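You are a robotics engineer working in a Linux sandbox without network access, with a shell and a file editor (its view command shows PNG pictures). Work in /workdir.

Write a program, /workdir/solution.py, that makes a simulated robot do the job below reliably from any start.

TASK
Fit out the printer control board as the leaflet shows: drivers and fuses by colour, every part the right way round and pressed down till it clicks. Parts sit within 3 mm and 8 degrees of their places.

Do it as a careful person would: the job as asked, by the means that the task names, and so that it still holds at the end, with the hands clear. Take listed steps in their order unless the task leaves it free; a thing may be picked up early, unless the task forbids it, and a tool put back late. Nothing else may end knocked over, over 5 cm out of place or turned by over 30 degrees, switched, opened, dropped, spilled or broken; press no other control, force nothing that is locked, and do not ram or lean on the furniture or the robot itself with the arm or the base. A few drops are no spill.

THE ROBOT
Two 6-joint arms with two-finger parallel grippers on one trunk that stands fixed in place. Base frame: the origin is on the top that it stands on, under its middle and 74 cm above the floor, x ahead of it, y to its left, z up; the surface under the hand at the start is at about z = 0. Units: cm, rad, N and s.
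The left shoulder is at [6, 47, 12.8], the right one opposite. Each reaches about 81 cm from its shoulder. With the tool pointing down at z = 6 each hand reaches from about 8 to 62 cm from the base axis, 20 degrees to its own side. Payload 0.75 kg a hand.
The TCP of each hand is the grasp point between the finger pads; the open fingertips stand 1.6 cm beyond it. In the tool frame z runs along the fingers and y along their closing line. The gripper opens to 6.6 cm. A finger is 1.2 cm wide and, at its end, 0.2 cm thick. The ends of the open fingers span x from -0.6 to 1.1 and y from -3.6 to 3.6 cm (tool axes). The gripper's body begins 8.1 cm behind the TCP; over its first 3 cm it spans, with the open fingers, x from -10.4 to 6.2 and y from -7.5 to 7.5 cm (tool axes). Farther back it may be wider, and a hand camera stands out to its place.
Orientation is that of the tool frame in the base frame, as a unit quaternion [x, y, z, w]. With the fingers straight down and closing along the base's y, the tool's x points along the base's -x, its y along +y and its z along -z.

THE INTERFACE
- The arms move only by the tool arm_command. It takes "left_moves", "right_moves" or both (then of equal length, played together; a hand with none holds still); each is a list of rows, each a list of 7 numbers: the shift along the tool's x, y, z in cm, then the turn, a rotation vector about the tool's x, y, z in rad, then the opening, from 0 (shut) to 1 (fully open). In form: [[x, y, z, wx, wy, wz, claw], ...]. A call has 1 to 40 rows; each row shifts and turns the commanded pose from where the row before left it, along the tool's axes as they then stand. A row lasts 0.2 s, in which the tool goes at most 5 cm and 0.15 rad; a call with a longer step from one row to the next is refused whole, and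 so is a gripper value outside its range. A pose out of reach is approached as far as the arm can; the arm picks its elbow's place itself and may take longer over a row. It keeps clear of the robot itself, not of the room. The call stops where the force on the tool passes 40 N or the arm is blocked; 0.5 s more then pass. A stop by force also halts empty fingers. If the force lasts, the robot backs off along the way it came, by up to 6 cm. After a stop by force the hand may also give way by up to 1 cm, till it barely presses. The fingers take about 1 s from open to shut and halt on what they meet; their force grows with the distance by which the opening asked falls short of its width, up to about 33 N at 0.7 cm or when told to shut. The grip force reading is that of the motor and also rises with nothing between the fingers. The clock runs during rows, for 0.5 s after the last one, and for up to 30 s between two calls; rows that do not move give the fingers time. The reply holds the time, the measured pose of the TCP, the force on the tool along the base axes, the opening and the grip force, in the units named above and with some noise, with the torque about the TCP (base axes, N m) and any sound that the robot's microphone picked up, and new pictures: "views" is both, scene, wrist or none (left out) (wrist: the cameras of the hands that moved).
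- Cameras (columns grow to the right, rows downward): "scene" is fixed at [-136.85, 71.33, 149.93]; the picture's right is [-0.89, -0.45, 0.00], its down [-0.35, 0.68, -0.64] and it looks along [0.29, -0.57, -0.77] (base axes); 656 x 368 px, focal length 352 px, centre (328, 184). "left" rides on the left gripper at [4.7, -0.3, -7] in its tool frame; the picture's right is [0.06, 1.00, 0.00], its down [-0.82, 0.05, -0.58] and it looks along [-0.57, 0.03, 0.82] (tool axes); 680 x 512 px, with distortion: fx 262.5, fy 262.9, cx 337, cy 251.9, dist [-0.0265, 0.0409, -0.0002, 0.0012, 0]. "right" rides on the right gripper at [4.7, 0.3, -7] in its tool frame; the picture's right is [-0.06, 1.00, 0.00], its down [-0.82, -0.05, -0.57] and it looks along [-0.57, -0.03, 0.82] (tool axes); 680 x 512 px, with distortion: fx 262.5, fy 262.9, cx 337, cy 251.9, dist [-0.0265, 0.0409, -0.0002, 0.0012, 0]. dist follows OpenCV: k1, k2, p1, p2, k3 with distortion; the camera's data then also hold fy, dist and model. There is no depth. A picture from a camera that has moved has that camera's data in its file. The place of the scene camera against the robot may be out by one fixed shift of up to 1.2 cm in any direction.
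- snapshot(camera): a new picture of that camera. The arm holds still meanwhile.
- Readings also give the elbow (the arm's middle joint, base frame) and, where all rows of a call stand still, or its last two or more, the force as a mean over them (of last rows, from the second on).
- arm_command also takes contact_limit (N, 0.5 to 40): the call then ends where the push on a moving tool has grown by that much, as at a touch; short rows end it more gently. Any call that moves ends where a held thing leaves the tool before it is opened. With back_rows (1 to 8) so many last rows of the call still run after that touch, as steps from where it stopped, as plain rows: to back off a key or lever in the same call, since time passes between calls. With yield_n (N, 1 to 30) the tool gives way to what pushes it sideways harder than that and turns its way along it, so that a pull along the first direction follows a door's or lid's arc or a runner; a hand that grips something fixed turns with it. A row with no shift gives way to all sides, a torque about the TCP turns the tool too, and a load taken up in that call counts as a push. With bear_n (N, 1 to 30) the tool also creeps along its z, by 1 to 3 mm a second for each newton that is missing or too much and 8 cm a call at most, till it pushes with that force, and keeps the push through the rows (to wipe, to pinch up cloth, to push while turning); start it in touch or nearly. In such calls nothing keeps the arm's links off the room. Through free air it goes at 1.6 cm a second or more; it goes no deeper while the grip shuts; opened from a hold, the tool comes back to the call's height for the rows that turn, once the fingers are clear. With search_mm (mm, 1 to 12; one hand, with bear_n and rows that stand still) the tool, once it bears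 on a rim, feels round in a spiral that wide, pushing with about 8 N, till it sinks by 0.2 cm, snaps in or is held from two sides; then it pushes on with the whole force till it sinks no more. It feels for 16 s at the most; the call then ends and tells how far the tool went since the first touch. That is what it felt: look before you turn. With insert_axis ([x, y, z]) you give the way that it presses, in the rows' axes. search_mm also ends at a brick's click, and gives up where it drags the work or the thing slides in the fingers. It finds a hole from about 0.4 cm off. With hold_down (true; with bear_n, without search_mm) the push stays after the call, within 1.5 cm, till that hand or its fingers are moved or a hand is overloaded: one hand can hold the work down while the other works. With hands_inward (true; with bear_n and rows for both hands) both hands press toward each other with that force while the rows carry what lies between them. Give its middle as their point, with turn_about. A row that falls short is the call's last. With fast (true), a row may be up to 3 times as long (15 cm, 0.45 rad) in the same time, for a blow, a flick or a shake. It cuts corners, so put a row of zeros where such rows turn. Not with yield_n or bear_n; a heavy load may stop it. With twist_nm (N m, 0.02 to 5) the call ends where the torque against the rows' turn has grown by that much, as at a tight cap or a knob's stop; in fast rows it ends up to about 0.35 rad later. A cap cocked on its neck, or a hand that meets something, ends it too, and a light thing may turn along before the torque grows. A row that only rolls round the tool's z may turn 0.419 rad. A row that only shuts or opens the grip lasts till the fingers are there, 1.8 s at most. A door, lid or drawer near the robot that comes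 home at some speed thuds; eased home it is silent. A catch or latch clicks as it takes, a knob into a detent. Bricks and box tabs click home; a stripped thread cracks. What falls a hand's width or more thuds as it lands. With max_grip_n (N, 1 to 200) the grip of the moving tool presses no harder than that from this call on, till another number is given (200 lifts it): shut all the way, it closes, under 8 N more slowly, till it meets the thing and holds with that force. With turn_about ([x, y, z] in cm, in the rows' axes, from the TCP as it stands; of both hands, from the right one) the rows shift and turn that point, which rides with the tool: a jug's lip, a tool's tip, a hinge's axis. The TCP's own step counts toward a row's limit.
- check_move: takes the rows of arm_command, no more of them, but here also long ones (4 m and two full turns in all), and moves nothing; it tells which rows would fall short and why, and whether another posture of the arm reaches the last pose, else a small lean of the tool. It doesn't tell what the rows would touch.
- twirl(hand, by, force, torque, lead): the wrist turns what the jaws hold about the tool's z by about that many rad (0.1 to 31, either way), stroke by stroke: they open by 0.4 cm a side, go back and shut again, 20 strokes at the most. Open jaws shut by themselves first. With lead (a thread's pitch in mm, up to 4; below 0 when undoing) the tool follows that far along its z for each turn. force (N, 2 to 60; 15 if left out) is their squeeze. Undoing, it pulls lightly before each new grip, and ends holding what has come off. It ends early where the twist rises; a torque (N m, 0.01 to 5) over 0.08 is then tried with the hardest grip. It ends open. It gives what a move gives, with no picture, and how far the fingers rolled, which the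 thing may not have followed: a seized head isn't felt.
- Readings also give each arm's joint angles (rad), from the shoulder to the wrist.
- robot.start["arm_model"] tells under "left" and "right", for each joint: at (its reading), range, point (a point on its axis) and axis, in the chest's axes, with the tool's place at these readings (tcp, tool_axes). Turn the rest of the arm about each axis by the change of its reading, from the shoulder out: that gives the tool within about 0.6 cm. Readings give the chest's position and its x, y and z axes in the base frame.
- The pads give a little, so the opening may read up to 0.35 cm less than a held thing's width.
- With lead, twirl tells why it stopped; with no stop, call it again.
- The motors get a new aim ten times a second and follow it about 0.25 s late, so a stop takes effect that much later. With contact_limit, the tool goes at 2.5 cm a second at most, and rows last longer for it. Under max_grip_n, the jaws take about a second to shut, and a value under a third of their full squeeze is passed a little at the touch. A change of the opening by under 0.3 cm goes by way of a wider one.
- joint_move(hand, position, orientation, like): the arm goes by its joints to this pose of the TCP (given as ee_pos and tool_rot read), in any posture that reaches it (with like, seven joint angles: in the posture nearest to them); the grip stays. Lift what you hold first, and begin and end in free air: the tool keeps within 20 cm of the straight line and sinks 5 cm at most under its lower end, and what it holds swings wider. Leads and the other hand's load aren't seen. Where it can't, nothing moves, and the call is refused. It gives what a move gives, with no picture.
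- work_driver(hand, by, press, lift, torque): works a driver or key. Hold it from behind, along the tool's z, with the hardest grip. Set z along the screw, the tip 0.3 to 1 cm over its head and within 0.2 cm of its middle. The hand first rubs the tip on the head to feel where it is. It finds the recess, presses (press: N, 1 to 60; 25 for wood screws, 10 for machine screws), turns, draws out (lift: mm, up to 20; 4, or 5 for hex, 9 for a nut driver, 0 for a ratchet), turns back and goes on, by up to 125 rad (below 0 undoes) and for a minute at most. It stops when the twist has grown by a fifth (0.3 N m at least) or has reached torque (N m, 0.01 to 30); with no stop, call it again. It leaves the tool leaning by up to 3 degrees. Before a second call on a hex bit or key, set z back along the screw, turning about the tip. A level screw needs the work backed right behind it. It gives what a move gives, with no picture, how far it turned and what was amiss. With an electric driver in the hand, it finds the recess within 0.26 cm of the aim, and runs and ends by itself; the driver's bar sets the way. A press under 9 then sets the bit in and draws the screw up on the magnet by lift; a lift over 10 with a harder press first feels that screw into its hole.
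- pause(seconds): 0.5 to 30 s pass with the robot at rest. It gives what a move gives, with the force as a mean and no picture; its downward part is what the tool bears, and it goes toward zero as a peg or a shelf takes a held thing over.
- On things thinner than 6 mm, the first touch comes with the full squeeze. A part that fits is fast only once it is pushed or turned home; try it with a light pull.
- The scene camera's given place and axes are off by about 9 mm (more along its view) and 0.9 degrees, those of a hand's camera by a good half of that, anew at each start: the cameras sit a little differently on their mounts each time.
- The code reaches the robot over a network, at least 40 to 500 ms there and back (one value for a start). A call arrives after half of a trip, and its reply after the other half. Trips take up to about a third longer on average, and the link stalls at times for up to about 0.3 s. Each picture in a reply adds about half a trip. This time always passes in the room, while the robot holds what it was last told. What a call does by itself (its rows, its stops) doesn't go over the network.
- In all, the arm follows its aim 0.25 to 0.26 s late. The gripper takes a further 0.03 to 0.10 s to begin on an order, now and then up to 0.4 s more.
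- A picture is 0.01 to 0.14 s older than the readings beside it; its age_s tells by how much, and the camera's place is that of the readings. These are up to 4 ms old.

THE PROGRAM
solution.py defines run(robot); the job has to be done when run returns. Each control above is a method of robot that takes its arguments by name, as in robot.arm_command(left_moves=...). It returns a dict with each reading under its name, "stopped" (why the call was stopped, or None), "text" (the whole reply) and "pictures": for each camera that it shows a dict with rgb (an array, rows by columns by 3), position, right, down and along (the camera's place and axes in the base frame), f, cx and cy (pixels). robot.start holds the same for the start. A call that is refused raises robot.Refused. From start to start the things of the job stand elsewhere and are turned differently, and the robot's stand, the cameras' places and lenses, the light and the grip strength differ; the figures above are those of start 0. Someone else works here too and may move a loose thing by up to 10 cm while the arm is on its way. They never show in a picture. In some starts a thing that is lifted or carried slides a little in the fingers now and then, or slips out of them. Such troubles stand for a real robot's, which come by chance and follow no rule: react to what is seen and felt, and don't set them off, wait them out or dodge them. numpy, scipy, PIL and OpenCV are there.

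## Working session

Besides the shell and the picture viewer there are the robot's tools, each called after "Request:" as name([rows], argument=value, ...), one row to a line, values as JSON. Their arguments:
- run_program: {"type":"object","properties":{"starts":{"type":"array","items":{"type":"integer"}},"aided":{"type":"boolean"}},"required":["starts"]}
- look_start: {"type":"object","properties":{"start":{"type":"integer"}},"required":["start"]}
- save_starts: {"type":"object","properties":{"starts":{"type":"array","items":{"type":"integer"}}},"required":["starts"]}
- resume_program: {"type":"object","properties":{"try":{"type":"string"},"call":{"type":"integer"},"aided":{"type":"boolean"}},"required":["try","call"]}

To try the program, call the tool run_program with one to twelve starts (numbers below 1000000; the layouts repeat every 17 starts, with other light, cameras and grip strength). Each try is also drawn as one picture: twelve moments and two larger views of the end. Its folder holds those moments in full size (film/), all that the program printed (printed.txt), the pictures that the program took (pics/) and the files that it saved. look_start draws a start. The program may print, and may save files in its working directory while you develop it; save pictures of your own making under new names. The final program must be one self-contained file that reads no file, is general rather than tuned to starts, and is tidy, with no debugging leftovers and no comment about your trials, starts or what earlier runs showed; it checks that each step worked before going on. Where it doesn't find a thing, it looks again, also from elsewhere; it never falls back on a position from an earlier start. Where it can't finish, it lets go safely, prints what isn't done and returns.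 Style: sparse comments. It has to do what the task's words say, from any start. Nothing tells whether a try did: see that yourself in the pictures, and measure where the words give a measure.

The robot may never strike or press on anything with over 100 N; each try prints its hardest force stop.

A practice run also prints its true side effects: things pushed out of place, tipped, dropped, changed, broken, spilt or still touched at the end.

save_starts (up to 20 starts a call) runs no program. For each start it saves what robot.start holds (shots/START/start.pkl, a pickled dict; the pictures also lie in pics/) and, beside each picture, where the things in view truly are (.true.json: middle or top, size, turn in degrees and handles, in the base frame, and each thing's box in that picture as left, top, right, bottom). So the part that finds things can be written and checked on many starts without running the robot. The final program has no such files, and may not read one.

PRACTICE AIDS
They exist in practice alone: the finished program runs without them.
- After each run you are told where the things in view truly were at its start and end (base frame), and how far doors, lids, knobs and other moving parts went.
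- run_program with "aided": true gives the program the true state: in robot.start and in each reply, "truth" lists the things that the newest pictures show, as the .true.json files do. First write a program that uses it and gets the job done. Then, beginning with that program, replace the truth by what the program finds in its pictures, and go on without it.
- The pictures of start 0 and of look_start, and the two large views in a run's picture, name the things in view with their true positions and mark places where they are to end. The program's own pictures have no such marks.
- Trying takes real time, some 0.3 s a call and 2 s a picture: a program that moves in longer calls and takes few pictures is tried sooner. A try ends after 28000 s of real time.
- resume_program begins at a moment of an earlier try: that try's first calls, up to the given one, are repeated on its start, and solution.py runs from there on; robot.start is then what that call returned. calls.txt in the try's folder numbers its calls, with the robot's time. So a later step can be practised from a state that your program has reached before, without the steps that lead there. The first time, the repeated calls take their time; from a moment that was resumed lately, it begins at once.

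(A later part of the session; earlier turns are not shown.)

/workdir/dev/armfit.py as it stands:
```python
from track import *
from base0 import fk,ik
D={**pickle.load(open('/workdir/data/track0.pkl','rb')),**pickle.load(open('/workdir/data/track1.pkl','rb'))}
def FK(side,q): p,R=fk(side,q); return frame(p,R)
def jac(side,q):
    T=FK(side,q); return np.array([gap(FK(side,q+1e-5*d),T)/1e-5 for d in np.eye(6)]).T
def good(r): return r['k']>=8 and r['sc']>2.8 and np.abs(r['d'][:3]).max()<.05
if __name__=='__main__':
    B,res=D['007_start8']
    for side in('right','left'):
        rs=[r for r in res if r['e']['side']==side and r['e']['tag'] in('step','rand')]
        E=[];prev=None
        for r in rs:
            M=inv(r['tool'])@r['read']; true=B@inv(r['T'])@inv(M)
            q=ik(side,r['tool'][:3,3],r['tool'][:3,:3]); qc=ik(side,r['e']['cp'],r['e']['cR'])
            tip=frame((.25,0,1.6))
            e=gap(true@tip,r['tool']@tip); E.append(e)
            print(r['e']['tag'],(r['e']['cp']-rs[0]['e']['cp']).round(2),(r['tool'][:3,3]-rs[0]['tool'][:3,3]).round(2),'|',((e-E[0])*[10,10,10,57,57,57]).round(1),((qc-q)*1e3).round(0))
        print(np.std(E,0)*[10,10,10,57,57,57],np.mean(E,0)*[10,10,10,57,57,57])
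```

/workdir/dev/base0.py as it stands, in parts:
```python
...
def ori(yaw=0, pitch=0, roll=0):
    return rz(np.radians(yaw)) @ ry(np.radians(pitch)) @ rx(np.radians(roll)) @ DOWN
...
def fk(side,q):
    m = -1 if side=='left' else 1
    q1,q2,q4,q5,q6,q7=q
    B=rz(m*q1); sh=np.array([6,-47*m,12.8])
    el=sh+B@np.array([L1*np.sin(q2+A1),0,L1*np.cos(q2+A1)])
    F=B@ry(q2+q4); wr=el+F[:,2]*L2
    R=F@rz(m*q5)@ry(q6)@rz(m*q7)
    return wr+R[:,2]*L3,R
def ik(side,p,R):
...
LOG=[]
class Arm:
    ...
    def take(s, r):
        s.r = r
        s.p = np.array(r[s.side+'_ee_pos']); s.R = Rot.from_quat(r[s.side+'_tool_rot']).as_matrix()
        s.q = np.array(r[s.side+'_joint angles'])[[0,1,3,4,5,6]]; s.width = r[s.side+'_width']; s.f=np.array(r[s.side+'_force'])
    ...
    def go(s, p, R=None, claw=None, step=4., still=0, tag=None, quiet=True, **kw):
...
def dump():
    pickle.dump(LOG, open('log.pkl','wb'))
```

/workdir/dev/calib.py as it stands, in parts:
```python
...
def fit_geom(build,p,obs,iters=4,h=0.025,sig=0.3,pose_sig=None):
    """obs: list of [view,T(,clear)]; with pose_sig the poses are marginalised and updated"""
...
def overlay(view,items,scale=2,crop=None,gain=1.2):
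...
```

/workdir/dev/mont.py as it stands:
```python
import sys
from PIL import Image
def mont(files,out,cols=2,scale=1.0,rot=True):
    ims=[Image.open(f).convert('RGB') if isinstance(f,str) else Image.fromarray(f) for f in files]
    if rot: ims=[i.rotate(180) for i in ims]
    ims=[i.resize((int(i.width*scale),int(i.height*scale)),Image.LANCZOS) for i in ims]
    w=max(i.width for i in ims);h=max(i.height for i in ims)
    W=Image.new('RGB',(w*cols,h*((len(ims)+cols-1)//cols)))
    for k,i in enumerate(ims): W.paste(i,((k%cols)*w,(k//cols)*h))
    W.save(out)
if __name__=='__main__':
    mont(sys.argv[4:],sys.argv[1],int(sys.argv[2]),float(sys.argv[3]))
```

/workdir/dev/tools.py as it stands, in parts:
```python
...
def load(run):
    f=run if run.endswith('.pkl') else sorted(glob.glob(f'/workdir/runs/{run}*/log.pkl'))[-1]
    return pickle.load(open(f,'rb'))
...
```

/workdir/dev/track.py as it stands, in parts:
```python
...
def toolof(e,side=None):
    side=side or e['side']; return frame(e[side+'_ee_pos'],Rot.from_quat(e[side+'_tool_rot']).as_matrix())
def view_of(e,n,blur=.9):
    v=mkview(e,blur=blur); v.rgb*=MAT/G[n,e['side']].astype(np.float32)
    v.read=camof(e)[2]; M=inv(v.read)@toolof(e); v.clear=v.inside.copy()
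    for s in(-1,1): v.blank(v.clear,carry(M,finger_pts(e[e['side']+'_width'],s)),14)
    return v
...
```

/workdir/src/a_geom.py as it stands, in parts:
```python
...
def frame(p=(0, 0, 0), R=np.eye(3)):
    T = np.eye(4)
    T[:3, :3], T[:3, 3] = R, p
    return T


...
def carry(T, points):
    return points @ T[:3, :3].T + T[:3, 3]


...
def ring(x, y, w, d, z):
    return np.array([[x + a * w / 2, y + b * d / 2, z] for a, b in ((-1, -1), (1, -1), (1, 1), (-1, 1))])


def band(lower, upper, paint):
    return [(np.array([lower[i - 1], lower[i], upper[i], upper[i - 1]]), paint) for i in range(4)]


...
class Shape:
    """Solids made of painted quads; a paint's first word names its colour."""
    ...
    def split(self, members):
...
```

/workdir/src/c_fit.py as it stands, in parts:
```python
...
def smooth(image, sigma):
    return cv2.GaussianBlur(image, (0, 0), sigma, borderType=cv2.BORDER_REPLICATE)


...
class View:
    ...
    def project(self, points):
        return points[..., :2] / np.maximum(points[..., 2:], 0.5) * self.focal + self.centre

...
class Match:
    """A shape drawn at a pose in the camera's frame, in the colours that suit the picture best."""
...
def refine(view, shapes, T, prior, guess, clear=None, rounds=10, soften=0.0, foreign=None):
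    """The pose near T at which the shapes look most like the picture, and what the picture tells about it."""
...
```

```bash
cd /workdir; cat > /tmp/a.py <<'E'
from armfit import *
L=load('data/007_start8.pkl')
for side in('right','left'):
    es=[e for e in L if e['side']==side and abs(e['cp'][0]-27)<2 and abs(e['cp'][2]-6.5)<2.1]
    lag=[];tau=[];Q=[]
    for e in es:
        T=toolof(e); q=ik(side,T[:3,3],T[:3,:3]); lag.append(ik(side,e['cp'],e['cR'])-q);Q.append(q)
        tau.append(jac(side,q).T@np.r_[np.array(e[side+'_force'])/100,e[side+'_ft_torque']])
    lag,tau,Q=np.array(lag),np.array(tau),np.array(Q); K=[]
    for j in range(6):
        a,b=np.polyfit(lag[:,j],tau[:,j],1); K.append(a); print(side,j,'K %.1f centre %.1f res(mrad) %.2f'%(a,-b/a*1e3,np.std(tau[:,j]-a*lag[:,j])/a*1e3),'range',(np.percentile(lag[:,j],[3,97])*1e3).round(1))
    J=jac(side,q)[:3]; print('compliance cm/10N\n',J@np.diag(1/np.array(K))@J.T/10)
    print('q read - q ik std',np.std(np.array([e[side+'_joint angles'] for e in es])[:,[0,1,3,4,5,6]]-Q,0)*1e3, np.mean(np.array([e[side+'_joint angles'] for e in es])[:,[0,1,3,4,5,6]]-Q,0)*1e3)
L=load('data/009_start1.pkl')
for e in L[:24]: print(e['tag'],e.get('mode'),((e['qc']-e['q'])*1e3).round(1),e['f'],e['t'])
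E
./py /tmp/a.py | sed 's/  */ /g'
```

```text
right 0 K -29.6 centre 1.1 res(mrad) -7.00 range [-4. 5.5]
right 1 K -3.5 centre 163.0 res(mrad) -346.82 range [-20.6 12.6]
right 2 K -317.6 centre -1.7 res(mrad) -7.06 range [-18. 11.5]
right 3 K -27.3 centre 2.1 res(mrad) -4.28 range [-3.4 8.9]
right 4 K 147.0 centre 0.6 res(mrad) 14.33 range [-9.8 10.8]
right 5 K -1.0 centre -10.3 res(mrad) -36.51 range [-10.1 6.4]
compliance cm/10N
 [[ -7.481 2.883 -4.148]
 [ 2.883 -2.843 -8.897]
 [ -4.148 -8.897 -63.736]]
q read - q ik std [0.656 0.727 1.174 0.896 1.391 1.045] [-0.086 0.188 0.058 0.444 0.129 -1.102]
left 0 K -43.2 centre 0.5 res(mrad) -6.18 range [-5.8 3.3]
left 1 K 25.4 centre -24.5 res(mrad) 49.62 range [-28.6 5.2]
left 2 K -323.7 centre 1.4 res(mrad) -6.94 range [-16. 14.5]
left 3 K -10.4 centre 15.5 res(mrad) -11.95 range [ 5.1 18.4]
left 4 K 250.9 centre -3.3 res(mrad) 8.09 range [-12.2 5.3]
left 5 K -2.7 centre -5.3 res(mrad) -10.09 range [-13.9 1.4]
compliance cm/10N
 [[-7.595 -3.435 0.398]
 [-3.435 -1.39 -1.267]
 [ 0.398 -1.267 9.519]]
q read - q ik std [0.73 1.001 1.375 0.993 1.376 1.094] [-0.214 0.352 -0.097 1. 0.332 -1.065]Traceback (most recent call last):
  File "/tmp/a.py", line 15, in <module>
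    for e in L[:24]: print(e['tag'],e.get('mode'),((e['qc']-e['q'])*1e3).round(1),e['f'],e['t'])
                                                    ~^^^^^^
KeyError: 'qc'
```

```bash
cd /workdir; cat > dev/cal_finger.py <<'E'
from track import *
TIP=frame((.25,0,1.6))
def fingers(w,p,L=2.0):
    out=[]
    for s in(-1,1):
        tip=ring(0,s*(w/2+p[1]/2),p[0],p[1],0)
        x0,x1,y0,y1=-p[0]/2-p[2],p[0]/2+p[3],p[4],p[1]+p[5]
        root=ring((x0+x1)/2,s*(w/2+(y0+y1)/2),x1-x0,y1-y0,-L)
        out.append(band(root,tip,'black'))
    return Shape(out)
def near(v,T,w,r=30):
    m=np.zeros_like(v.inside)
    for s in(-1,1): cv2.circle(m,v.project(carry(T,np.array([0,s*w/2,0]))).astype(int),r,1,-1)
    return m
p=np.array([1.2,.15,.65,.65,.19,.8])*[1,1,2,2,2,2]; Lf=4.0
obs=[];N=[]
for f in sorted(glob.glob('/workdir/data/00[56]*.pkl')):
    L=load(f); n=f.split('start')[1][:-4]
    for side in('left','right'):
        es=[e for e in L if e['side']==side and e['tag']=='survey']; vs=[view_of(e,n) for e in es]; v=vs[0]
        v.rgb=np.median([u.rgb for u in vs],0); T0=inv(v.read)@toolof(es[0])@TIP; sh=fingers(6.6,p,Lf)
        dark=(smooth(v.rgb,1).max(2)<85).astype(np.uint8); T=T0
        P=np.diag(1/np.array([.4,.4,.5,.007,.007,.007])**2)
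        for so,r in((6,50),(3,40),(1,30),(0,30)): T,H=refine(v,[sh],T,P,T0,near(v,T,6.6,r),soften=so)
        v.clear=near(v,T,6.6); b=[]
        for v.blur in np.arange(.4,1.7,.1): b.append((Match(v,sh,T,v.clear,window=(150,140,530,330)).residual**2).sum())
        v.blur=.4+.1*np.argmin(b); obs.append([v,T]); N.append((n,side,T0))
print([round(o[0].blur,1) for o in obs])
p,sd=fit_geom(lambda p:fingers(6.6,p,Lf),p,obs,iters=10,pose_sig=[.4,.4,.4,.002,.002,.002],sig=1); print(p,sd)
E=np.array([gap(o[1],n[2]) for o,n in zip(obs,N)])*[10,10,10,57,57,57]; print(E.mean(0),E.std(0),np.abs(E).max(0))
sh=fingers(6.6,p,Lf)
mont([overlay(o[0],[(sh,o[1])],2.2,(190,170,480,290),1.5) for o in obs[::4]],'/workdir/tmp/a.png',3,rot=False)
L=load('/workdir/data/007_start8.pkl')
ims=[]
for e in L:
    if e['tag']=='claw' and e['claw'] in(.7,.3,0):
        v=view_of(e,'8');v.clear=v.inside;T=[o[1] for o,n in zip(obs,N) if n[:2]==('8',e['side'])][0]
        ims.append(overlay(v,[(fingers(6.6*e['claw'],p,Lf),T)],.95,(0,170,680,512),1.5))
mont(ims,'/workdir/tmp/b.png',3,rot=False)
E
./py dev/cal_finger.py | sed 's/np.float64//g'
```

```text
[(1.6), (0.4), (0.4), (0.5), (1.6), (1.0), (1.6), (0.4), (0.4), (0.4), (0.4), (0.4), (1.6), (1.6), (0.4), (1.6), (0.4), (0.4), (0.7), (1.0), (1.6), (0.4), (0.4), (0.6), (0.4), (0.7), (1.6), (1.6), (0.4), (0.9), (1.6), (1.6), (0.8), (0.4), (1.6), (0.6)]
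[1.2  0.15 1.3  1.3  0.38 1.6 ] [1. 1. 1. 1. 1. 1.]
[ 0.18   0.454 -2.064  0.504  0.029 -0.108] [2.757 1.826 4.123 0.642 0.205 0.644] [7.452 4.409 8.098 1.754 0.805 1.76 ]
```

View /workdir/tmp/a.png

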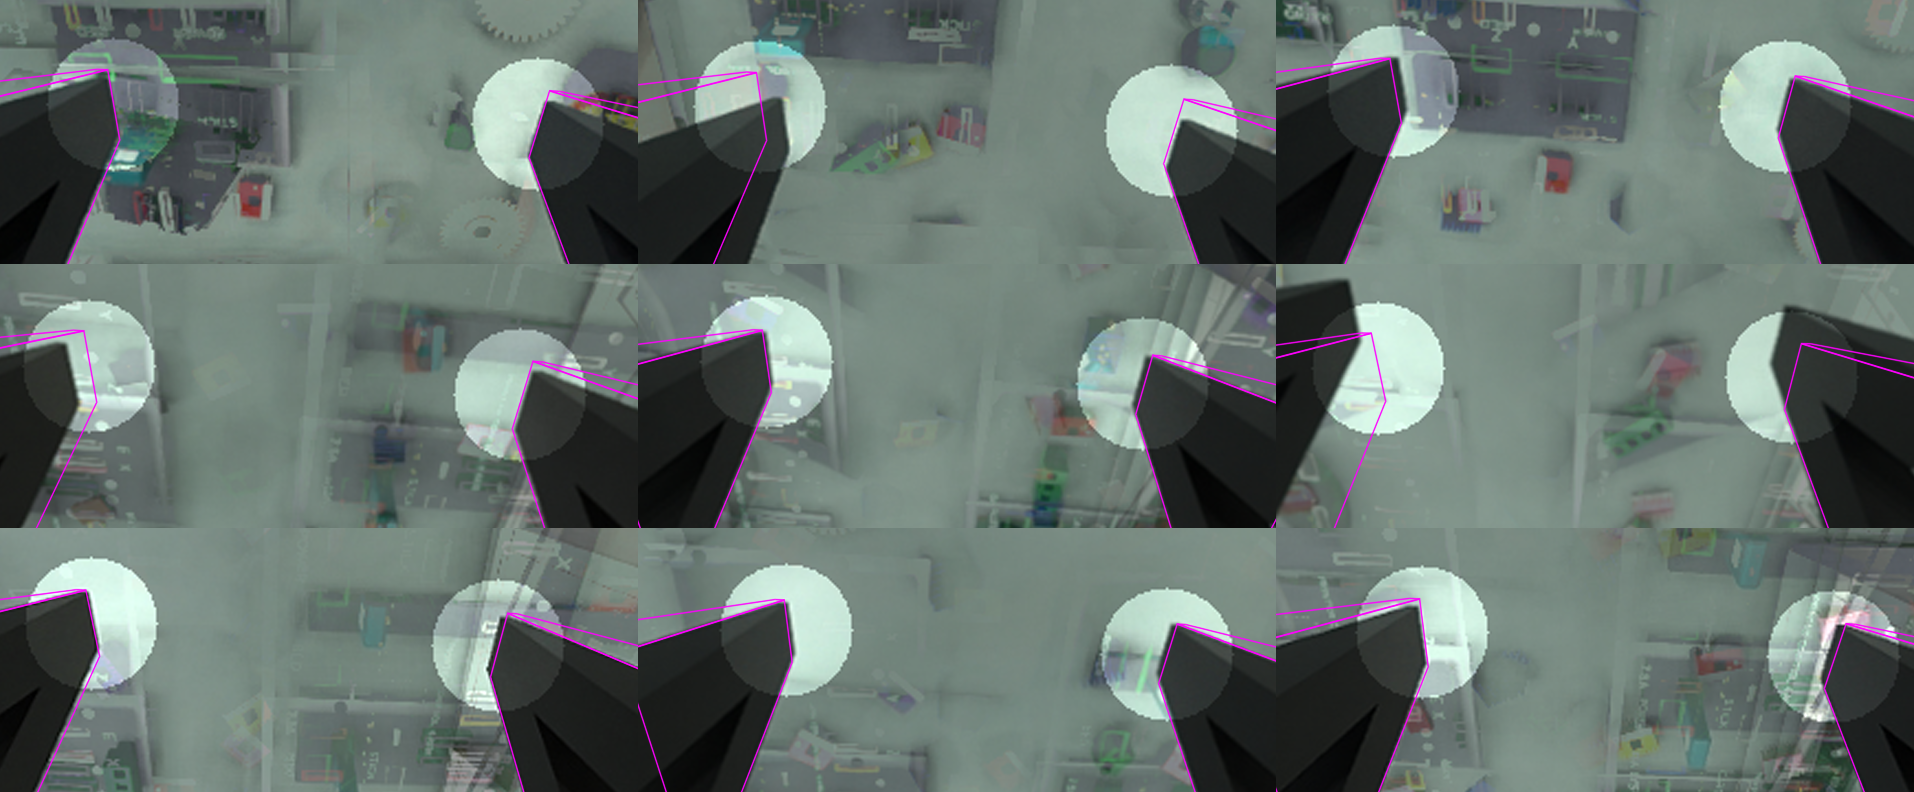

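View /workdir/tmp/b.png

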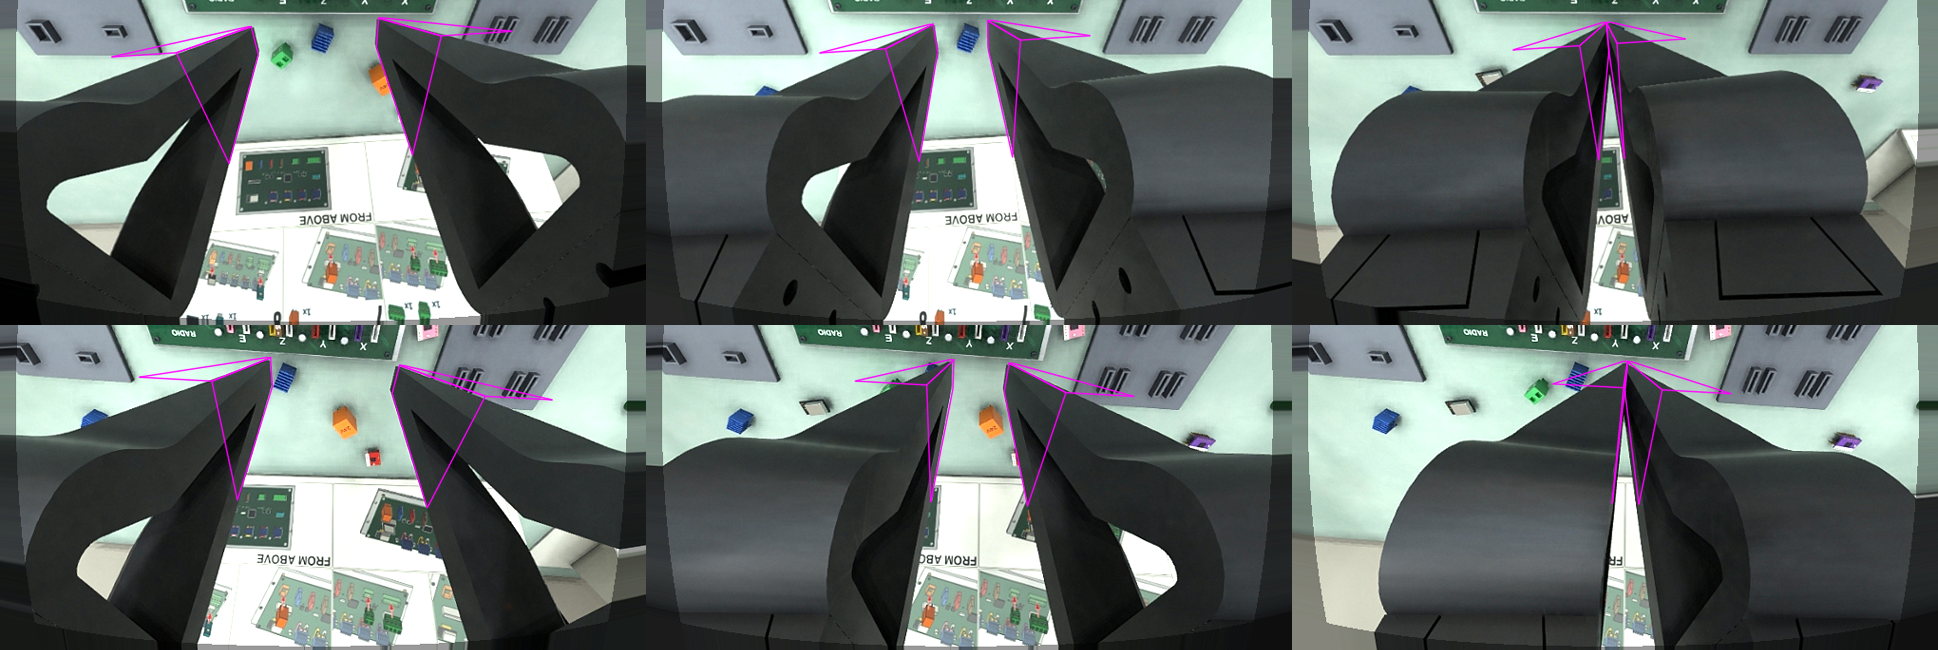

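```bash
cd /workdir; cat > dev/cal_finger.py <<'E'
from track import *
from scipy.ndimage import map_coordinates
def edges(w,p,L=2.5):
    x0,x1,z,t,a,b,c,d=p; out=[]
    for s in(-1,1):
        for A,B,n in(((x1,t,z),(x1+a*L,t+b*L,z-L),12),((x1,0,z),(x0,0,z),8),((x0,0,z),(x0-c*L,d*L,z-L),12)):
            out.append((np.linspace(A,B,n+2)[1:-1]+(0,w/2,0))*(1,s,1))
    return np.vstack(out)
def sdf(grey):
    m=(cv2.resize(grey,None,fx=3,fy=3,interpolation=cv2.INTER_CUBIC)>.5).astype(np.uint8)
    n,lab=cv2.connectedComponents(1-m); f=np.isin(lab,np.unique(lab[1050,:]))&(lab>0); f=f.astype(np.uint8)
    d=np.where(f,.5-cv2.distanceTransform(f,cv2.DIST_L2,0),cv2.distanceTransform(1-f,cv2.DIST_L2,0)-.5)/3
    return d
def shade(rgb):
    g=rgb[...,1]; hi=np.maximum(smooth(cv2.dilate(cv2.medianBlur(g,5),np.ones((9,9))),1),90); lo=np.minimum(smooth(cv2.erode(cv2.medianBlur(g,5),np.ones((9,9))),1),45)
    return (g-lo)/(hi-lo)
obs=[];N=[]
for f in sorted(glob.glob('/workdir/data/00[56]*.pkl')):
    L=load(f); n=f.split('start')[1][:-4]
    for side in('left','right'):
        es=[e for e in L if e['side']==side and e['tag']=='survey']; vs=[view_of(e,n) for e in es]; v=vs[0]
        v.rgb=np.sort([u.rgb for u in vs],0)[-2]; T0=inv(v.read)@toolof(es[0])
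        obs.append((len(N),v,sdf(shade(v.rgb)),6.6)); N.append((n,side,T0))
L=load('/workdir/data/007_start8.pkl')
for e in L:
    if e['tag']=='claw' and e['claw'] in(.7,.45,.3):
        v=view_of(e,'8'); obs.append(([n[:2] for n in N].index(('8',e['side'])),v,sdf(shade(v.rgb)),6.6*e['claw']))
p0=np.array([-.35,.85,1.6,.15,.32,.4,.32,.1]); sg=np.array([.3,.3,.42,.007,.007,.007])
def TT(x,k): m=x[8+6*k:14+6*k]; return frame(m[:3],rot(m[3:]))@N[k][2]
def one(x,o):
    k,v,d,w=o; u=(v.project(carry(TT(x,k),edges(w,x[:8])))+.5)*3-.5
    return map_coordinates(d,u.T[::-1],order=1,mode='nearest')
def rs(x): return np.r_[np.concatenate([one(x,o) for o in obs])/.3,(x[:8]-p0)/.5,(x[8:].reshape(-1,6)/sg).ravel()]
x=np.r_[p0,np.zeros(6*len(N))]
for it in range(12):
    r=rs(x); J=np.array([(rs(x+1e-3*d)-r)/1e-3 for d in np.eye(len(x))]).T
    if it<4: J[:,:8]*=0
    w=np.ones(len(r)); w[:64*len(obs)]=1/np.sqrt(1+(r[:64*len(obs)]/2)**2)
    x-=np.linalg.solve(J.T*w@J+1e-3*np.eye(len(x)),J.T*w@r)
print(x[:8],np.sqrt(np.diag(np.linalg.inv(J.T@J)))[:8]); m=x[8:].reshape(-1,6)*[10,10,10,57,57,57]; print(m.mean(0),m.std(0),np.abs(m).max(0))
print(np.array([one(x,o).std() for o in obs]).round(2))
print([n[2][:3].round(4) for n in N[:4]])
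pickle.dump({n[:2]:TT(x,k) for k,n in enumerate(N)},open('/workdir/data/mounts.pkl','wb'))
E
time ./py dev/cal_finger.py
```

```text
[-0.186  0.798  1.612  0.229  0.268  0.398  0.409  0.153] [0.007 0.007 0.01  0.002 0.001 0.001 0.001 0.001]
[ 0.289  4.802 -0.279  2.86   0.029 -0.024] [2.642 3.102 5.512 0.61  0.928 0.376] [5.981 9.899 9.097 4.04  3.216 0.853]
[0.22 0.23 0.26 0.22 0.24 0.34 0.15 0.42 0.16 0.2  0.17 0.24 0.25 0.23 0.48 0.24 0.28 0.21 0.21 0.19 0.4  0.28 0.21 0.27 0.36 0.35 0.36 0.24 0.15 0.32 0.18 0.17 0.93
 0.4  0.43 0.24 0.52 0.47 0.7  0.78 1.04 0.95]
[array([[ 0.061,  0.998, -0.001, -0.014],
       [-0.817,  0.049, -0.575, -0.102],
       [-0.574,  0.036,  0.818,  8.344]]), array([[-0.059,  0.998, -0.001,  0.001],
       [-0.817, -0.049, -0.575, -0.145],
       [-0.574, -0.033,  0.819,  8.56 ]]), array([[ 0.058,  0.998,  0.   , -0.009],
       [-0.817,  0.047, -0.575, -0.074],
       [-0.574,  0.033,  0.818,  8.36 ]]), array([[-0.061,  0.998, -0.001,  0.07 ],
       [-0.818, -0.05 , -0.574, -0.222],
       [-0.573, -0.034,  0.819,  8.48 ]])]
real	0m24.930s
user	0m23.022s
sys	0m1.311s
```

```bash
cd /workdir; python - <<'E'
s=open('dev/cal_finger.py').read()
s=s.replace("x0,x1,z,t,a,b,c,d=p","x0,x1,z,t,a,b,c,d,y0,y1,z0=p").replace("((x1,0,z),(x0,0,z),8),((x0,0,z),(x0-c*L,d*L,z-L),12)","((x1,y1,z),(x0,y0,z0),8),((x0,y0,z0),(x0-c*L,y0+d*L,z0-L),12)")
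s=s.replace(".32,.1]);",".32,.1,0,0,1.6]);").replace("x[8+6*k:14+6*k]","x[11+6*k:17+6*k]").replace("[:8]","[:11]").replace("x[8:]","x[11:]").replace(":8]*=0",":11]*=0")
s=s.replace("print([n[2][:3].round(4) for n in N[:4]])","print(np.mean([one(x,o) for o in obs[:36]],0).round(1).reshape(2,-1));print(np.array([one(x,o) for o in obs[36:]]).round(1)[:,1::3]); c=np.array([inv(n[2])[:3,3] for n in N]); t=np.array([inv(TT(x,k))[:3,3] for k in range(36)]); print(c[::2].mean(0),c[::2].std(0),t[::2].mean(0),t[::2].std(0))")
open('dev/cal_finger.py','w').write(s)
E
./py dev/cal_finger.py
```

```text
[-0.147  0.724  1.712  0.264  0.268  0.404  0.403  0.151 -0.049  0.014  1.471] [0.007 0.007 0.01  0.003 0.001 0.001 0.001 0.001 0.001 0.002 0.01 ]
[ 0.36   4.809 -0.662  2.937 -0.011 -0.033] [2.496 3.067 5.46  0.619 0.925 0.375] [5.309 9.962 9.419 4.292 2.863 0.819]
[0.23 0.23 0.19 0.17 0.18 0.21 0.18 0.41 0.19 0.21 0.16 0.21 0.28 0.18 0.4  0.23 0.3  0.2  0.19 0.16 0.4  0.24 0.2  0.24 0.32 0.38 0.33 0.28 0.12 0.26 0.21 0.19 0.87
 0.28 0.43 0.21 0.38 0.39 0.42 0.63 0.94 1.05]
[[ 0.   0.   0.  -0.  -0.  -0.  -0.   0.  -0.   0.  -0.  -0.   0.1  0.1  0.  -0.  -0.1 -0.1 -0.1 -0.2  0.1  0.1  0.1  0.1  0.1  0.1  0.1  0.1  0.1  0.   0.1  0.1]
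 [-0.   0.   0.  -0.  -0.1 -0.  -0.  -0.   0.   0.  -0.   0.   0.1  0.1  0.  -0.  -0.  -0.1 -0.2 -0.2  0.  -0.   0.  -0.  -0.   0.  -0.  -0.  -0.  -0.1 -0.  -0.1]]
[[ 0.2  0.1  0.2  0.1 -0.6 -0.4 -0.5 -0.1 -0.5 -0.6 -0.6 -0.1 -0.2  0.1  0.1 -0.5 -0.4 -0.2 -0.7 -0.6 -1.1]
 [-0.1  0.1  0.   0.2  0.1  0.1  0.1 -1.6  0.3 -0.2 -0.4 -0.3 -0.  -0.1 -0.  -0.   0.1  0.5  0.2 -0.2 -0.8]
 [ 0.1  0.3  0.3  0.2 -0.2  0.2  0.4  0.2 -0.  -0.5 -0.8 -0.   0.   0.2 -0.   0.1  0.4  0.5  0.2 -0.3 -1.1]
 [ 0.1  0.2 -0.2 -0.1 -0.1  0.2  0.5 -0.  -0.8 -1.3 -2.1  0.8  0.3  0.1 -0.1 -0.7 -0.6 -0.6 -0.3 -0.1  0.4]
 [ 0.1  0.2  0.1  0.3 -2.5 -0.8  0.9  0.4 -0.4 -1.4 -2.3  0.3 -0.  -0.3 -1.1  0.4  0.5  0.6  0.7  0.8  1.1]
 [ 0.6 -2.9  0.6  0.8 -0.2  0.4  0.9  0.4 -0.8 -1.7 -1.7  0.2 -0.1 -0.5 -1.2  0.4  0.5  0.7  0.8  1.   1. ]]
[ 4.714 -0.273 -6.871] [0.021 0.016 0.023] [ 5.128 -0.309 -6.619] [0.444 0.217 0.433]
```

```bash
cd /workdir; python - <<'E'
s=open('dev/cal_finger.py').read()
s=s.replace("    return d\n","    return smooth(d.astype(np.float32),3)\n").replace("if it<4: J[:,:11]*=0","if it<7: J[:,11:].reshape(len(r),-1,6)[...,3:]*=0\n    if it<3: J[:,:11]*=0").replace("range(12)","range(14)").replace("(rs(x+1e-3*d)-r)/1e-3","(rs(x+1e-4*d)-r)/1e-4").replace("order=1,","order=1,output=float,")
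open('dev/cal_finger.py','w').write(s)
E
./py dev/cal_finger.py
```

```text
[-0.118  0.855  1.548  0.18   0.203  0.434  0.361  0.1   -0.006  0.007  1.519] [0.057 0.057 0.063 0.009 0.002 0.006 0.003 0.002 0.002 0.003 0.063]
[ 0.187  0.026 -0.075  0.018  0.076 -0.02 ] [3.035 3.077 5.475 0.295 0.385 0.312] [7.923 6.162 9.152 0.786 0.776 0.638]
[0.17 0.08 0.09 0.07 0.08 0.17 0.13 0.08 0.09 0.1  0.08 0.11 0.11 0.11 0.11 0.09 0.12 0.09 0.11 0.1  0.07 0.09 0.09 0.08 0.11 0.32 0.15 0.07 0.06 0.08 0.12 0.08 0.19
 0.25 0.12 0.08 0.37 0.16 0.23 0.26 0.62 0.8 ]
[[ 0.   0.   0.   0.  -0.  -0.   0.   0.  -0.   0.  -0.   0.   0.   0.   0.   0.  -0.   0.  -0.   0.   0.   0.   0.   0.   0.   0.  -0.   0.   0.   0.   0.  -0.1]
 [ 0.   0.   0.   0.  -0.  -0.  -0.  -0.   0.   0.  -0.  -0.   0.   0.   0.   0.   0.   0.   0.   0.   0.  -0.  -0.   0.  -0.  -0.   0.  -0.  -0.   0.  -0.   0. ]]
[[ 0.1  0.1  0.2  0.2 -0.5 -0.4 -0.4 -0.4 -0.4 -0.4 -0.4  0.1  0.1  0.   0.2 -0.5 -0.4 -0.5 -0.6 -1.  -0.8]
 [ 0.1  0.1  0.1  0.1 -0.1  0.1 -0.1 -0.5  0.1  0.2  0.3 -0.3 -0.1 -0.2 -0.2 -0.1 -0.1 -0.1 -0.   0.  -0. ]
 [ 0.2  0.2  0.2  0.2 -0.2 -0.1 -0.2 -0.2 -0.   0.   0.1 -0.2 -0.  -0.1 -0.1  0.   0.  -0.2  0.  -0.2  0. ]
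 [ 0.1  0.1  0.2  0.2 -0.2 -0.2 -0.1 -0.3 -0.3 -0.3 -0.4  0.2  0.   0.2 -0.1 -0.4 -0.2 -0.2 -0.3 -0.2 -0.2]
 [-0.7 -0.2 -0.1 -0.2 -1.9 -1.3  0.2  0.5  0.3  0.4  0.3 -0.   0.1  0.  -0.3  0.1  0.3  0.3  0.3  0.3  0.5]
 [-0.  -4.9 -0.1 -0.1  0.3  0.2  0.2  0.1  0.3  0.2  0.2  0.1  0.1  0.3  0.2  0.1  0.1  0.2  0.1  0.3  0.2]]
[ 4.714 -0.273 -6.871] [0.021 0.016 0.023] [ 4.798 -0.288 -6.957] [0.433 0.286 0.462]
```

```bash
cd /workdir; cat > /tmp/a.py <<'E'
import pickle,numpy as np
for s in (0,3,9,15):
    d=pickle.load(open(f'shots/{s}/start.pkl','rb')); print(d['chest position'],d['left_tool_rot'],d['right_tool_rot'],d['left_ee_pos'],d['right_ee_pos']); 
print(list(d)); print(str(d['arm_model']['left'])[:300])
E
./py /tmp/a.py
cat dev/base0.py > solution.py; cat >> solution.py <<'E'
def path(A,qs,tag,**x):
    rows=[]
    for q in qs: rows+=A.rows(*fk(A.side,q))
    r=A.robot.arm_command(**{A.side+'_moves':rows}); A.take(r)
    if r['stopped']: print(r['stopped'])
    LOG.append(dict(tag=tag,side=A.side,qc=qs[-1],q=ik(A.side,A.p,A.R),qr=A.q,p=A.p,f=A.f,t=r['time_s'],**x))
def run(robot):
    L,R = Arm(robot,'left'),Arm(robot,'right')
    band=np.array([4.5,15,10,3,6,6])*1e-3
    for A,s in((R,-1),(L,1)):
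        r=robot.joint_move(hand=A.side,position=[30,s*34,22],orientation=[0,1,0,0],like=robot.start[A.side+'_joint angles'])
        A.take(r); A.cp=np.array([30,s*34,22.]); A.cR=ori(0,0)
    print(r['text'])
    for A,s in((R,-1),(L,1)):
        rng=np.random.default_rng(s+1)
        for k in range(14):
            p=np.array([rng.uniform(20,34),s*rng.uniform(-5,22),13]); Rr=ori(-s*rng.uniform(0,120),rng.uniform(-30,15))
            if A.go(p,Rr) is None: continue
            q=ik(A.side,p,Rr)
            d=rng.choice([-1,1],6)
            path(A,[q-d*band*3]*2,'pre')
            path(A,[q-d*band*a for a in(2,1,.5,0)],'plus',d=d,k=0)
            for i in(1,2,3): path(A,[q+d*.002*i],'plus',d=d,k=i)
            q=q+d*.006-d*band*2.6
            path(A,[q+d*band*a for a in(.6,.3,0)],'minus',d=-d,k=0)
            for i in(1,2,3): path(A,[q-d*.002*i],'minus',d=-d,k=i)
        A.go([30,s*34,22],ori(0,0))
    dump()
E
```

```text
[-0.02, 0.0, 12.8] [0.003, 1.0, 0.007, -0.005] [-0.004, 1.0, -0.004, -0.005] [33.13, 11.99, 25.44] [35.53, -21.83, 21.79]
[0.0, -0.0, 12.81] [0.003, 1.0, 0.006, -0.004] [-0.001, 1.0, -0.003, -0.007] [34.2, 8.57, 25.31] [39.54, -31.0, 21.82]
[-0.01, 0.0, 12.8] [0.001, 1.0, 0.005, -0.004] [-0.002, 1.0, -0.005, -0.005] [31.69, 15.52, 26.85] [36.19, -20.74, 21.76]
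[-0.01, -0.01, 12.78] [0.002, 1.0, 0.006, -0.005] [-0.002, 1.0, -0.007, -0.004] [31.85, 15.1, 21.74] [27.72, -7.89, 26.99]
['stopped', 'text', 'time_s', 'left_ee_pos', 'left_tool_rot', 'left_force', 'left_ft_torque', 'left_width', 'left_gripper_force', 'left_joint angles', 'left_elbow', 'right_ee_pos', 'right_tool_rot', 'right_force', 'right_ft_torque', 'right_width', 'right_gripper_force', 'right_joint angles', 'right_elbow', 'chest position', 'chest axes', 'pictures', 'arm_model']
{'at': [0.88925, 0.18588, 0.0, 1.36712, 0.00087, 1.60448, 0.88401], 'range': [[-3.05433, 3.05433], [-1.81514, 1.22173], [0.0, 0.0], [0.03491, 3.10669], [-3.05433, 3.05433], [-1.8326, 2.19911], [-3.05433, 3.05433]], 'point': [[6.0, 47.0, -4.8], [6.0, 47.0, 0.0], [6.0, 47.0, 0.0], [13.18, 38.15, 28.39
```

Request:
run_program(starts=[2,7])

```text
start 2: the program ran to its end; ended at 278 s after 274 calls; force stops 0; side effects: none; picture: runs/010_start2/film.png
truly, at the start (base frame, cm): purple motor driver middle [24.4, 25.9, 0.6], turned 135.0 degrees; red motor driver middle [38.0, 2.2, 0.6], turned 167.0 degrees; yellow motor driver middle [38.5, 17.6, 0.6], turned 25.0 degrees; pink motor driver middle [26.3, 13.6, 1.2], turned -90.0 degrees; brown fuse middle [25.2, -17.1, 0.9], turned -69.0 degrees; blue fuse middle [25.3, -0.7, 1.7], turned 62.0 degrees; wide terminal plug middle [39.3, -2.1, 1.2], turned -51.0 degrees; relay middle [36.3, -7.2, 1.5], turned 19.0 degrees; radio module middle [26.0, -35.9, 0.8], turned 77.0 degrees; heat sink middle [41.1, 11.2, 0.8], turned 42.0 degrees; heat sink middle [30.7, -32.3, 0.8], turned -65.0 degrees; heat sink middle [33.8, 3.7, 0.8], turned -112.0 degrees; driver holder middle [26.7, 16.0, 0.9], turned -90.0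 degrees; leaflet middle [53.9, -13.8, 13.3], turned -88.0 degrees; fuse holder middle [29.2, -22.3, 0.7], turned -91.0 degrees; retaining cap middle [33.2, 30.5, 0.8], turned -90.0 degrees
truly, at the end (base frame, cm): purple motor driver middle [24.4, 25.9, 0.6], turned 135.0 degrees; red motor driver middle [38.0, 2.2, 0.6], turned 167.0 degrees; yellow motor driver middle [38.5, 17.6, 0.6], turned 25.0 degrees; pink motor driver middle [26.3, 13.6, 1.2], turned -90.0 degrees; brown fuse middle [25.2, -17.1, 0.9], turned -69.0 degrees; blue fuse middle [25.3, -0.7, 1.7], turned 62.0 degrees; wide terminal plug middle [39.3, -2.1, 1.2], turned -51.0 degrees; relay middle [36.3, -7.2, 1.5], turned 19.0 degrees; radio module middle [26.0, -35.9, 0.8], turned 77.0 degrees; heat sink middle [41.1, 11.2, 0.8], turned 42.0 degrees; heat sink middle [30.7, -32.3, 0.8], turned -65.0 degrees; heat sink middle [33.8, 3.7, 0.8], turned -112.0 degrees; idler gear middle [26.4, 32.5, 0.8], turned -90.0 degrees; retaining cap middle [33.2, 30.5, 0.8], turned -90.0 degrees; spur gear middle [33.7, 37.5, 0.6], turned -90.0 degrees; small gear middle [25.7, 39.5, 0.8], turned -90.0 degrees
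time_s: 3.2
left_ee_pos: [30.06, 33.86, 21.58]
left_tool_rot: [-0.001, 1.0, 0.006, -0.01]
left_force: [8.3, -4.6, 3.9]
left_ft_torque: [0.12, 0.21, 0.05]
left_width: 6.61
left_gripper_force: 0.1
left_joint angles: [0.501, -0.264, 0.0, 1.895, -0.002, 1.534, 0.501]
left_elbow: [4.26, 47.91, 43.25]
right_ee_pos: [30.04, -33.92, 21.46]
right_tool_rot: [0.001, 1.0, -0.006, -0.009]
right_force: [7.2, 4.8, 4.4]
right_ft_torque: [-0.15, 0.31, -0.03]
right_width: 6.58
right_gripper_force: 0.2
right_joint angles: [0.499, -0.265, 0.0, 1.899, -0.002, 1.531, 0.501]
right_elbow: [4.27, -48.12, 43.29]
chest position: [-0.01, 0.0, 12.78]
chest axes: [[1.0, 0.0, 0.0], [0.0, 1.0, 0.0], [0.0, 0.0, 1.0]]
unreachable None [33.551  4.603 13.   ] None

start 7: the program ran to its end; ended at 382 s after 274 calls; force stops 0; side effects: none; picture: runs/010_start7/film.png
truly, at the start (base frame, cm): purple motor driver middle [17.6, 21.3, 1.2], turned -110.0 degrees; red motor driver middle [24.2, 13.8, 0.9], turned -127.0 degrees; yellow motor driver middle [36.9, 24.8, 0.6], turned 24.0 degrees; blue fuse middle [19.8, -7.7, 1.7], turned 138.0 degrees; narrow terminal plug middle [38.6, -33.6, 1.2], turned 129.0 degrees; relay middle [30.1, -35.0, 1.5], turned 165.0 degrees; heat sink middle [38.8, 2.6, 0.8], turned -33.0 degrees; heat sink middle [41.1, -15.3, 0.8], turned 77.0 degrees; heat sink middle [40.6, -3.0, 0.8], turned -168.0 degrees; heat sink middle [41.1, -25.5, 0.8], turned 58.0 degrees; fuse holder middle [26.7, -23.3, 0.7], turned -90.0 degrees; leaflet middle [55.5, -8.7, 13.3], turned -93.0 degrees; retaining cap middle [33.2, 30.5, 0.8], turned -90.0 degrees; driver holder middle [17.1, 18.9, 0.9], turned -110.0 degrees; idler gear middle [26.4,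 32.5, 0.8], turned -90.0 degrees; drive yoke middle [19.7, 29.8, 1.2], turned -90.0 degrees
truly, at the end (base frame, cm): purple motor driver middle [17.6, 21.3, 1.2], turned -110.0 degrees; red motor driver middle [24.2, 13.8, 0.9], turned -127.0 degrees; yellow motor driver middle [36.9, 24.8, 0.6], turned 24.0 degrees; blue fuse middle [19.8, -7.7, 1.7], turned 138.0 degrees; narrow terminal plug middle [38.6, -33.6, 1.2], turned 129.0 degrees; relay middle [30.1, -35.0, 1.5], turned 165.0 degrees; heat sink middle [38.8, 2.6, 0.8], turned -33.0 degrees; heat sink middle [41.1, -15.3, 0.8], turned 77.0 degrees; heat sink middle [40.6, -3.0, 0.8], turned -168.0 degrees; heat sink middle [41.1, -25.5, 0.8], turned 58.0 degrees; idler gear middle [26.4, 32.5, 0.8], turned -90.0 degrees; retaining cap middle [33.2, 30.5, 0.8], turned -90.0 degrees; spur gear middle [33.7, 37.5, 0.6], turned -90.0 degrees; small gear middle [25.7, 39.5, 0.8], turned -90.0 degrees; drive yoke middle [19.7, 29.8, 1.2], turned -90.0 degrees; large gear middle [19.2, 38.0, 0.8], turned -90.0 degrees
time_s: 3.5
left_ee_pos: [30.05, 33.89, 21.51]
left_tool_rot: [0.0, 1.0, 0.004, -0.009]
left_force: [7.2, -4.7, 4.6]
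left_ft_torque: [0.25, 0.27, -0.01]
left_width: 6.59
left_gripper_force: 0.0
left_joint angles: [0.499, -0.265, 0.0, 1.897, 0.002, 1.531, 0.497]
left_elbow: [4.12, 48.1, 43.38]
right_ee_pos: [30.02, -33.89, 21.47]
right_tool_rot: [0.0, 1.0, -0.003, -0.008]
right_force: [7.3, 5.2, 3.4]
right_ft_torque: [-0.06, 0.34, -0.03]
right_width: 6.61
right_gripper_force: 0.1
right_joint angles: [0.497, -0.269, 0.0, 1.901, 0.002, 1.527, 0.497]
right_elbow: [4.2, -47.9, 43.27]
chest position: [-0.01, 0.01, 12.82]
chest axes: [[1.0, 0.0, 0.0], [0.0, 1.0, 0.0], [0.0, 0.0, 1.0]]
unreachable None [33.551  4.603 13.   ] None
```

```bash
cd /workdir; cat > /tmp/a.py <<'E'
from tools import *
ALL=[]
for run in('010_start2','010_start7'):
    L=[e for e in load(run) if 'qc' in e]; pickle.dump(L,open(f'data/{run}.pkl','wb'))
    for side in('right','left'):
        g=lambda t:np.array([e['qc']-e['q'] for e in L if e['tag']==t and e['side']==side]).reshape(-1,4,6)*1e3
        d=np.array([e['d'] for e in L if e['tag']=='plus' and e['side']==side]).reshape(-1,4,6)
        Q=np.array([e['qc'] for e in L if e['tag']=='plus' and e['side']==side])[::4]
        p,m=g('plus'),g('minus'); c=((p+m)/2)[:,1:].mean(1)
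        print(run,side,'centre',c.mean(0).round(1),c.std(0).round(1))
        print('  half by k',[(((p-m)/2*d)[:,k].mean(0).round(1)) for k in range(4)])
        print('  step noise',np.diff(p,axis=1)[:,1:].reshape(-1,6).std(0).round(1))
        ALL.append((Q,c,((p-m)/2*d)[:,1:].mean(1),p,m,d))
for i in range(3): print(d[i,0],'\n',np.c_[p[i],m[i]].round(1))
Q,c,h=[np.vstack([a[k] for a in ALL]) for k in range(3)]
a=np.sin(Q[:,1]+.196); b=np.sin(Q[:,1]+Q[:,2])
for j in range(6):
    F=np.c_[np.ones(len(Q)),a]
    for nm,y in(('c',c),('h',h)):
        w=np.linalg.lstsq(F,y[:,j])[0]; print(j,nm,w.round(1),'res %.1f'%np.std(y[:,j]-F@w),end='   ')
    print()
E
./py /tmp/a.py | sed 's/  */ /g;s/array//g'
```

```text
010_start2 right centre [ -0.3 -18.2 -6. 0.3 -1.4 -0.5] [1.4 2.6 2.8 1.2 1.8 1.9]
 half by k [([ 2.4, 14.5, 5.3, 2.8, 3.3, 1.2]), ([ 2.8, 13.9, 5. , 3.8, 4. , 0.6]), ([ 2.6, 12.5, 5.4, 2.5, 2.2, 1.1]), ([ 2.2, 12.7, 4.8, 3.3, 2.5, 1.3])]
 step noise [1.9 2.6 1.7 2.7 3.6 2.7]
010_start2 left centre [ 0.9 -18. -6.2 2.5 -1.2 -0.2] [0.7 4.4 3.6 1.7 2. 1.2]
 half by k [([ 2.2, 12.9, 5.9, 2.3, 3.4, 3. ]), ([ 2.4, 11.9, 4.6, 3. , 3.5, 3.1]), ([ 2.2, 12.1, 4.4, 3.3, 3.5, 2.7]), ([ 2.3, 11.9, 4.7, 2.1, 3.7, 1.7])]
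 step noise [2. 1.7 2.1 4.1 3. 4.6]
010_start7 right centre [ 0.1 -19. -4.6 -0.3 -2. -0.1] [1.2 3.1 2.1 1.3 1.4 2.1]
 half by k [([ 3.3, 13.4, 5.9, 2.1, 2.8, 2.4]), ([ 3.1, 12.4, 5.2, 2.8, 2.5, 2.9]), ([ 2.6, 12.6, 5.4, 1.6, 2.9, 2.8]), ([ 2.4, 11.9, 5.7, 1.8, 2.5, 2.8])]
 step noise [2.4 1.8 2.3 3.2 2.8 3. ]
010_start7 left centre [ 0.6 -16.9 -7.6 3.3 0.2 -0.6] [1.3 3.2 2.2 1.3 2.4 1.8]
 half by k [([ 3.1, 12.3, 6.8, 1.8, 3.3, 2.4]), ([ 3.2, 12. , 5.4, 3. , 3.5, 3. ]), ([ 3.1, 11.5, 5.3, 2.9, 3.5, 1.6]), ([ 2.5, 11.5, 5.2, 2.6, 4.9, 1.7])]
 step noise [1.7 2. 2. 3.3 2.8 2.5]
[-1 1 1 1 1 -1] 
 [[ -3.8 -3.2 -4. 2.5 4.5 1.5 0.8 -30.1 -14. 5.2 -4.5 -3. ]
 [ -3.2 -2.7 -4.1 4.8 5. 2.1 2.5 -30.7 -8.5 3.3 -6.9 -1. ]
 [ -2. -9. -3.4 3.2 -3.9 -1.4 0.4 -25.5 -10.3 5.6 -3.1 -3.7]
 [ -3.5 -7.8 -1.9 4.7 -1.2 -0.9 1.8 -27.3 -9.9 4.7 -4.9 -4.5]]
[-1 -1 1 -1 1 1] 
 [[ -4.6 -30.8 -2.7 -0.4 6.2 2.6 1. -5.8 -11.8 2.6 -4.6 -7.4]
 [ -2.5 -32. -1. -1.5 -2.3 1.2 1.5 -3.9 -13.1 5. -2.7 -8.2]
 [ -4.3 -30.9 -0.8 -1.3 1.9 2.9 4. -6.6 -12.2 2.1 -2.5 -2.7]
 [ -4.8 -28.2 -3.1 1.3 3. 2.4 2.1 -7. -9.4 4.3 -6.9 -5.9]]
[-1 -1 -1 -1 -1 -1] 
 [[ -2.7 -28.7 -13.4 -1.2 -5.1 -2.6 1.5 -3.9 1.8 3.5 1.2 -2.7]
 [ -1.8 -30.8 -5.8 -2.6 -6.6 -1.9 -1. -4.1 0. 5. 3.3 -2.2]
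 [ -0.9 -29.1 -8.8 -2.2 -7.3 -0.6 0.8 -6.4 0. 6.2 -0.5 -1.3]
 [ -3.2 -28.2 -6.7 2.6 -4.6 -3.1 0.7 -5. -1.8 5.8 2.1 2.1]]
0 c [ 0.4 -0.2] res 1.3 0 h [2.6 0.2] res 0.9 
1 c [-11.5 -15.8] res 1.6 1 h [9. 7.8] res 1.2 
2 c [-6.9 1.8] res 2.9 2 h [ 6.3 -2.9] res 2.2 
3 c [ 2.3 -1.9] res 2.0 3 h [ 3.1 -0.9] res 1.2 
4 c [-1.3 0.6] res 2.1 4 h [2.7 1.4] res 2.0 
5 c [-0.4 0.1] res 1.8 5 h [0.5 3.8] res 2.1 
```

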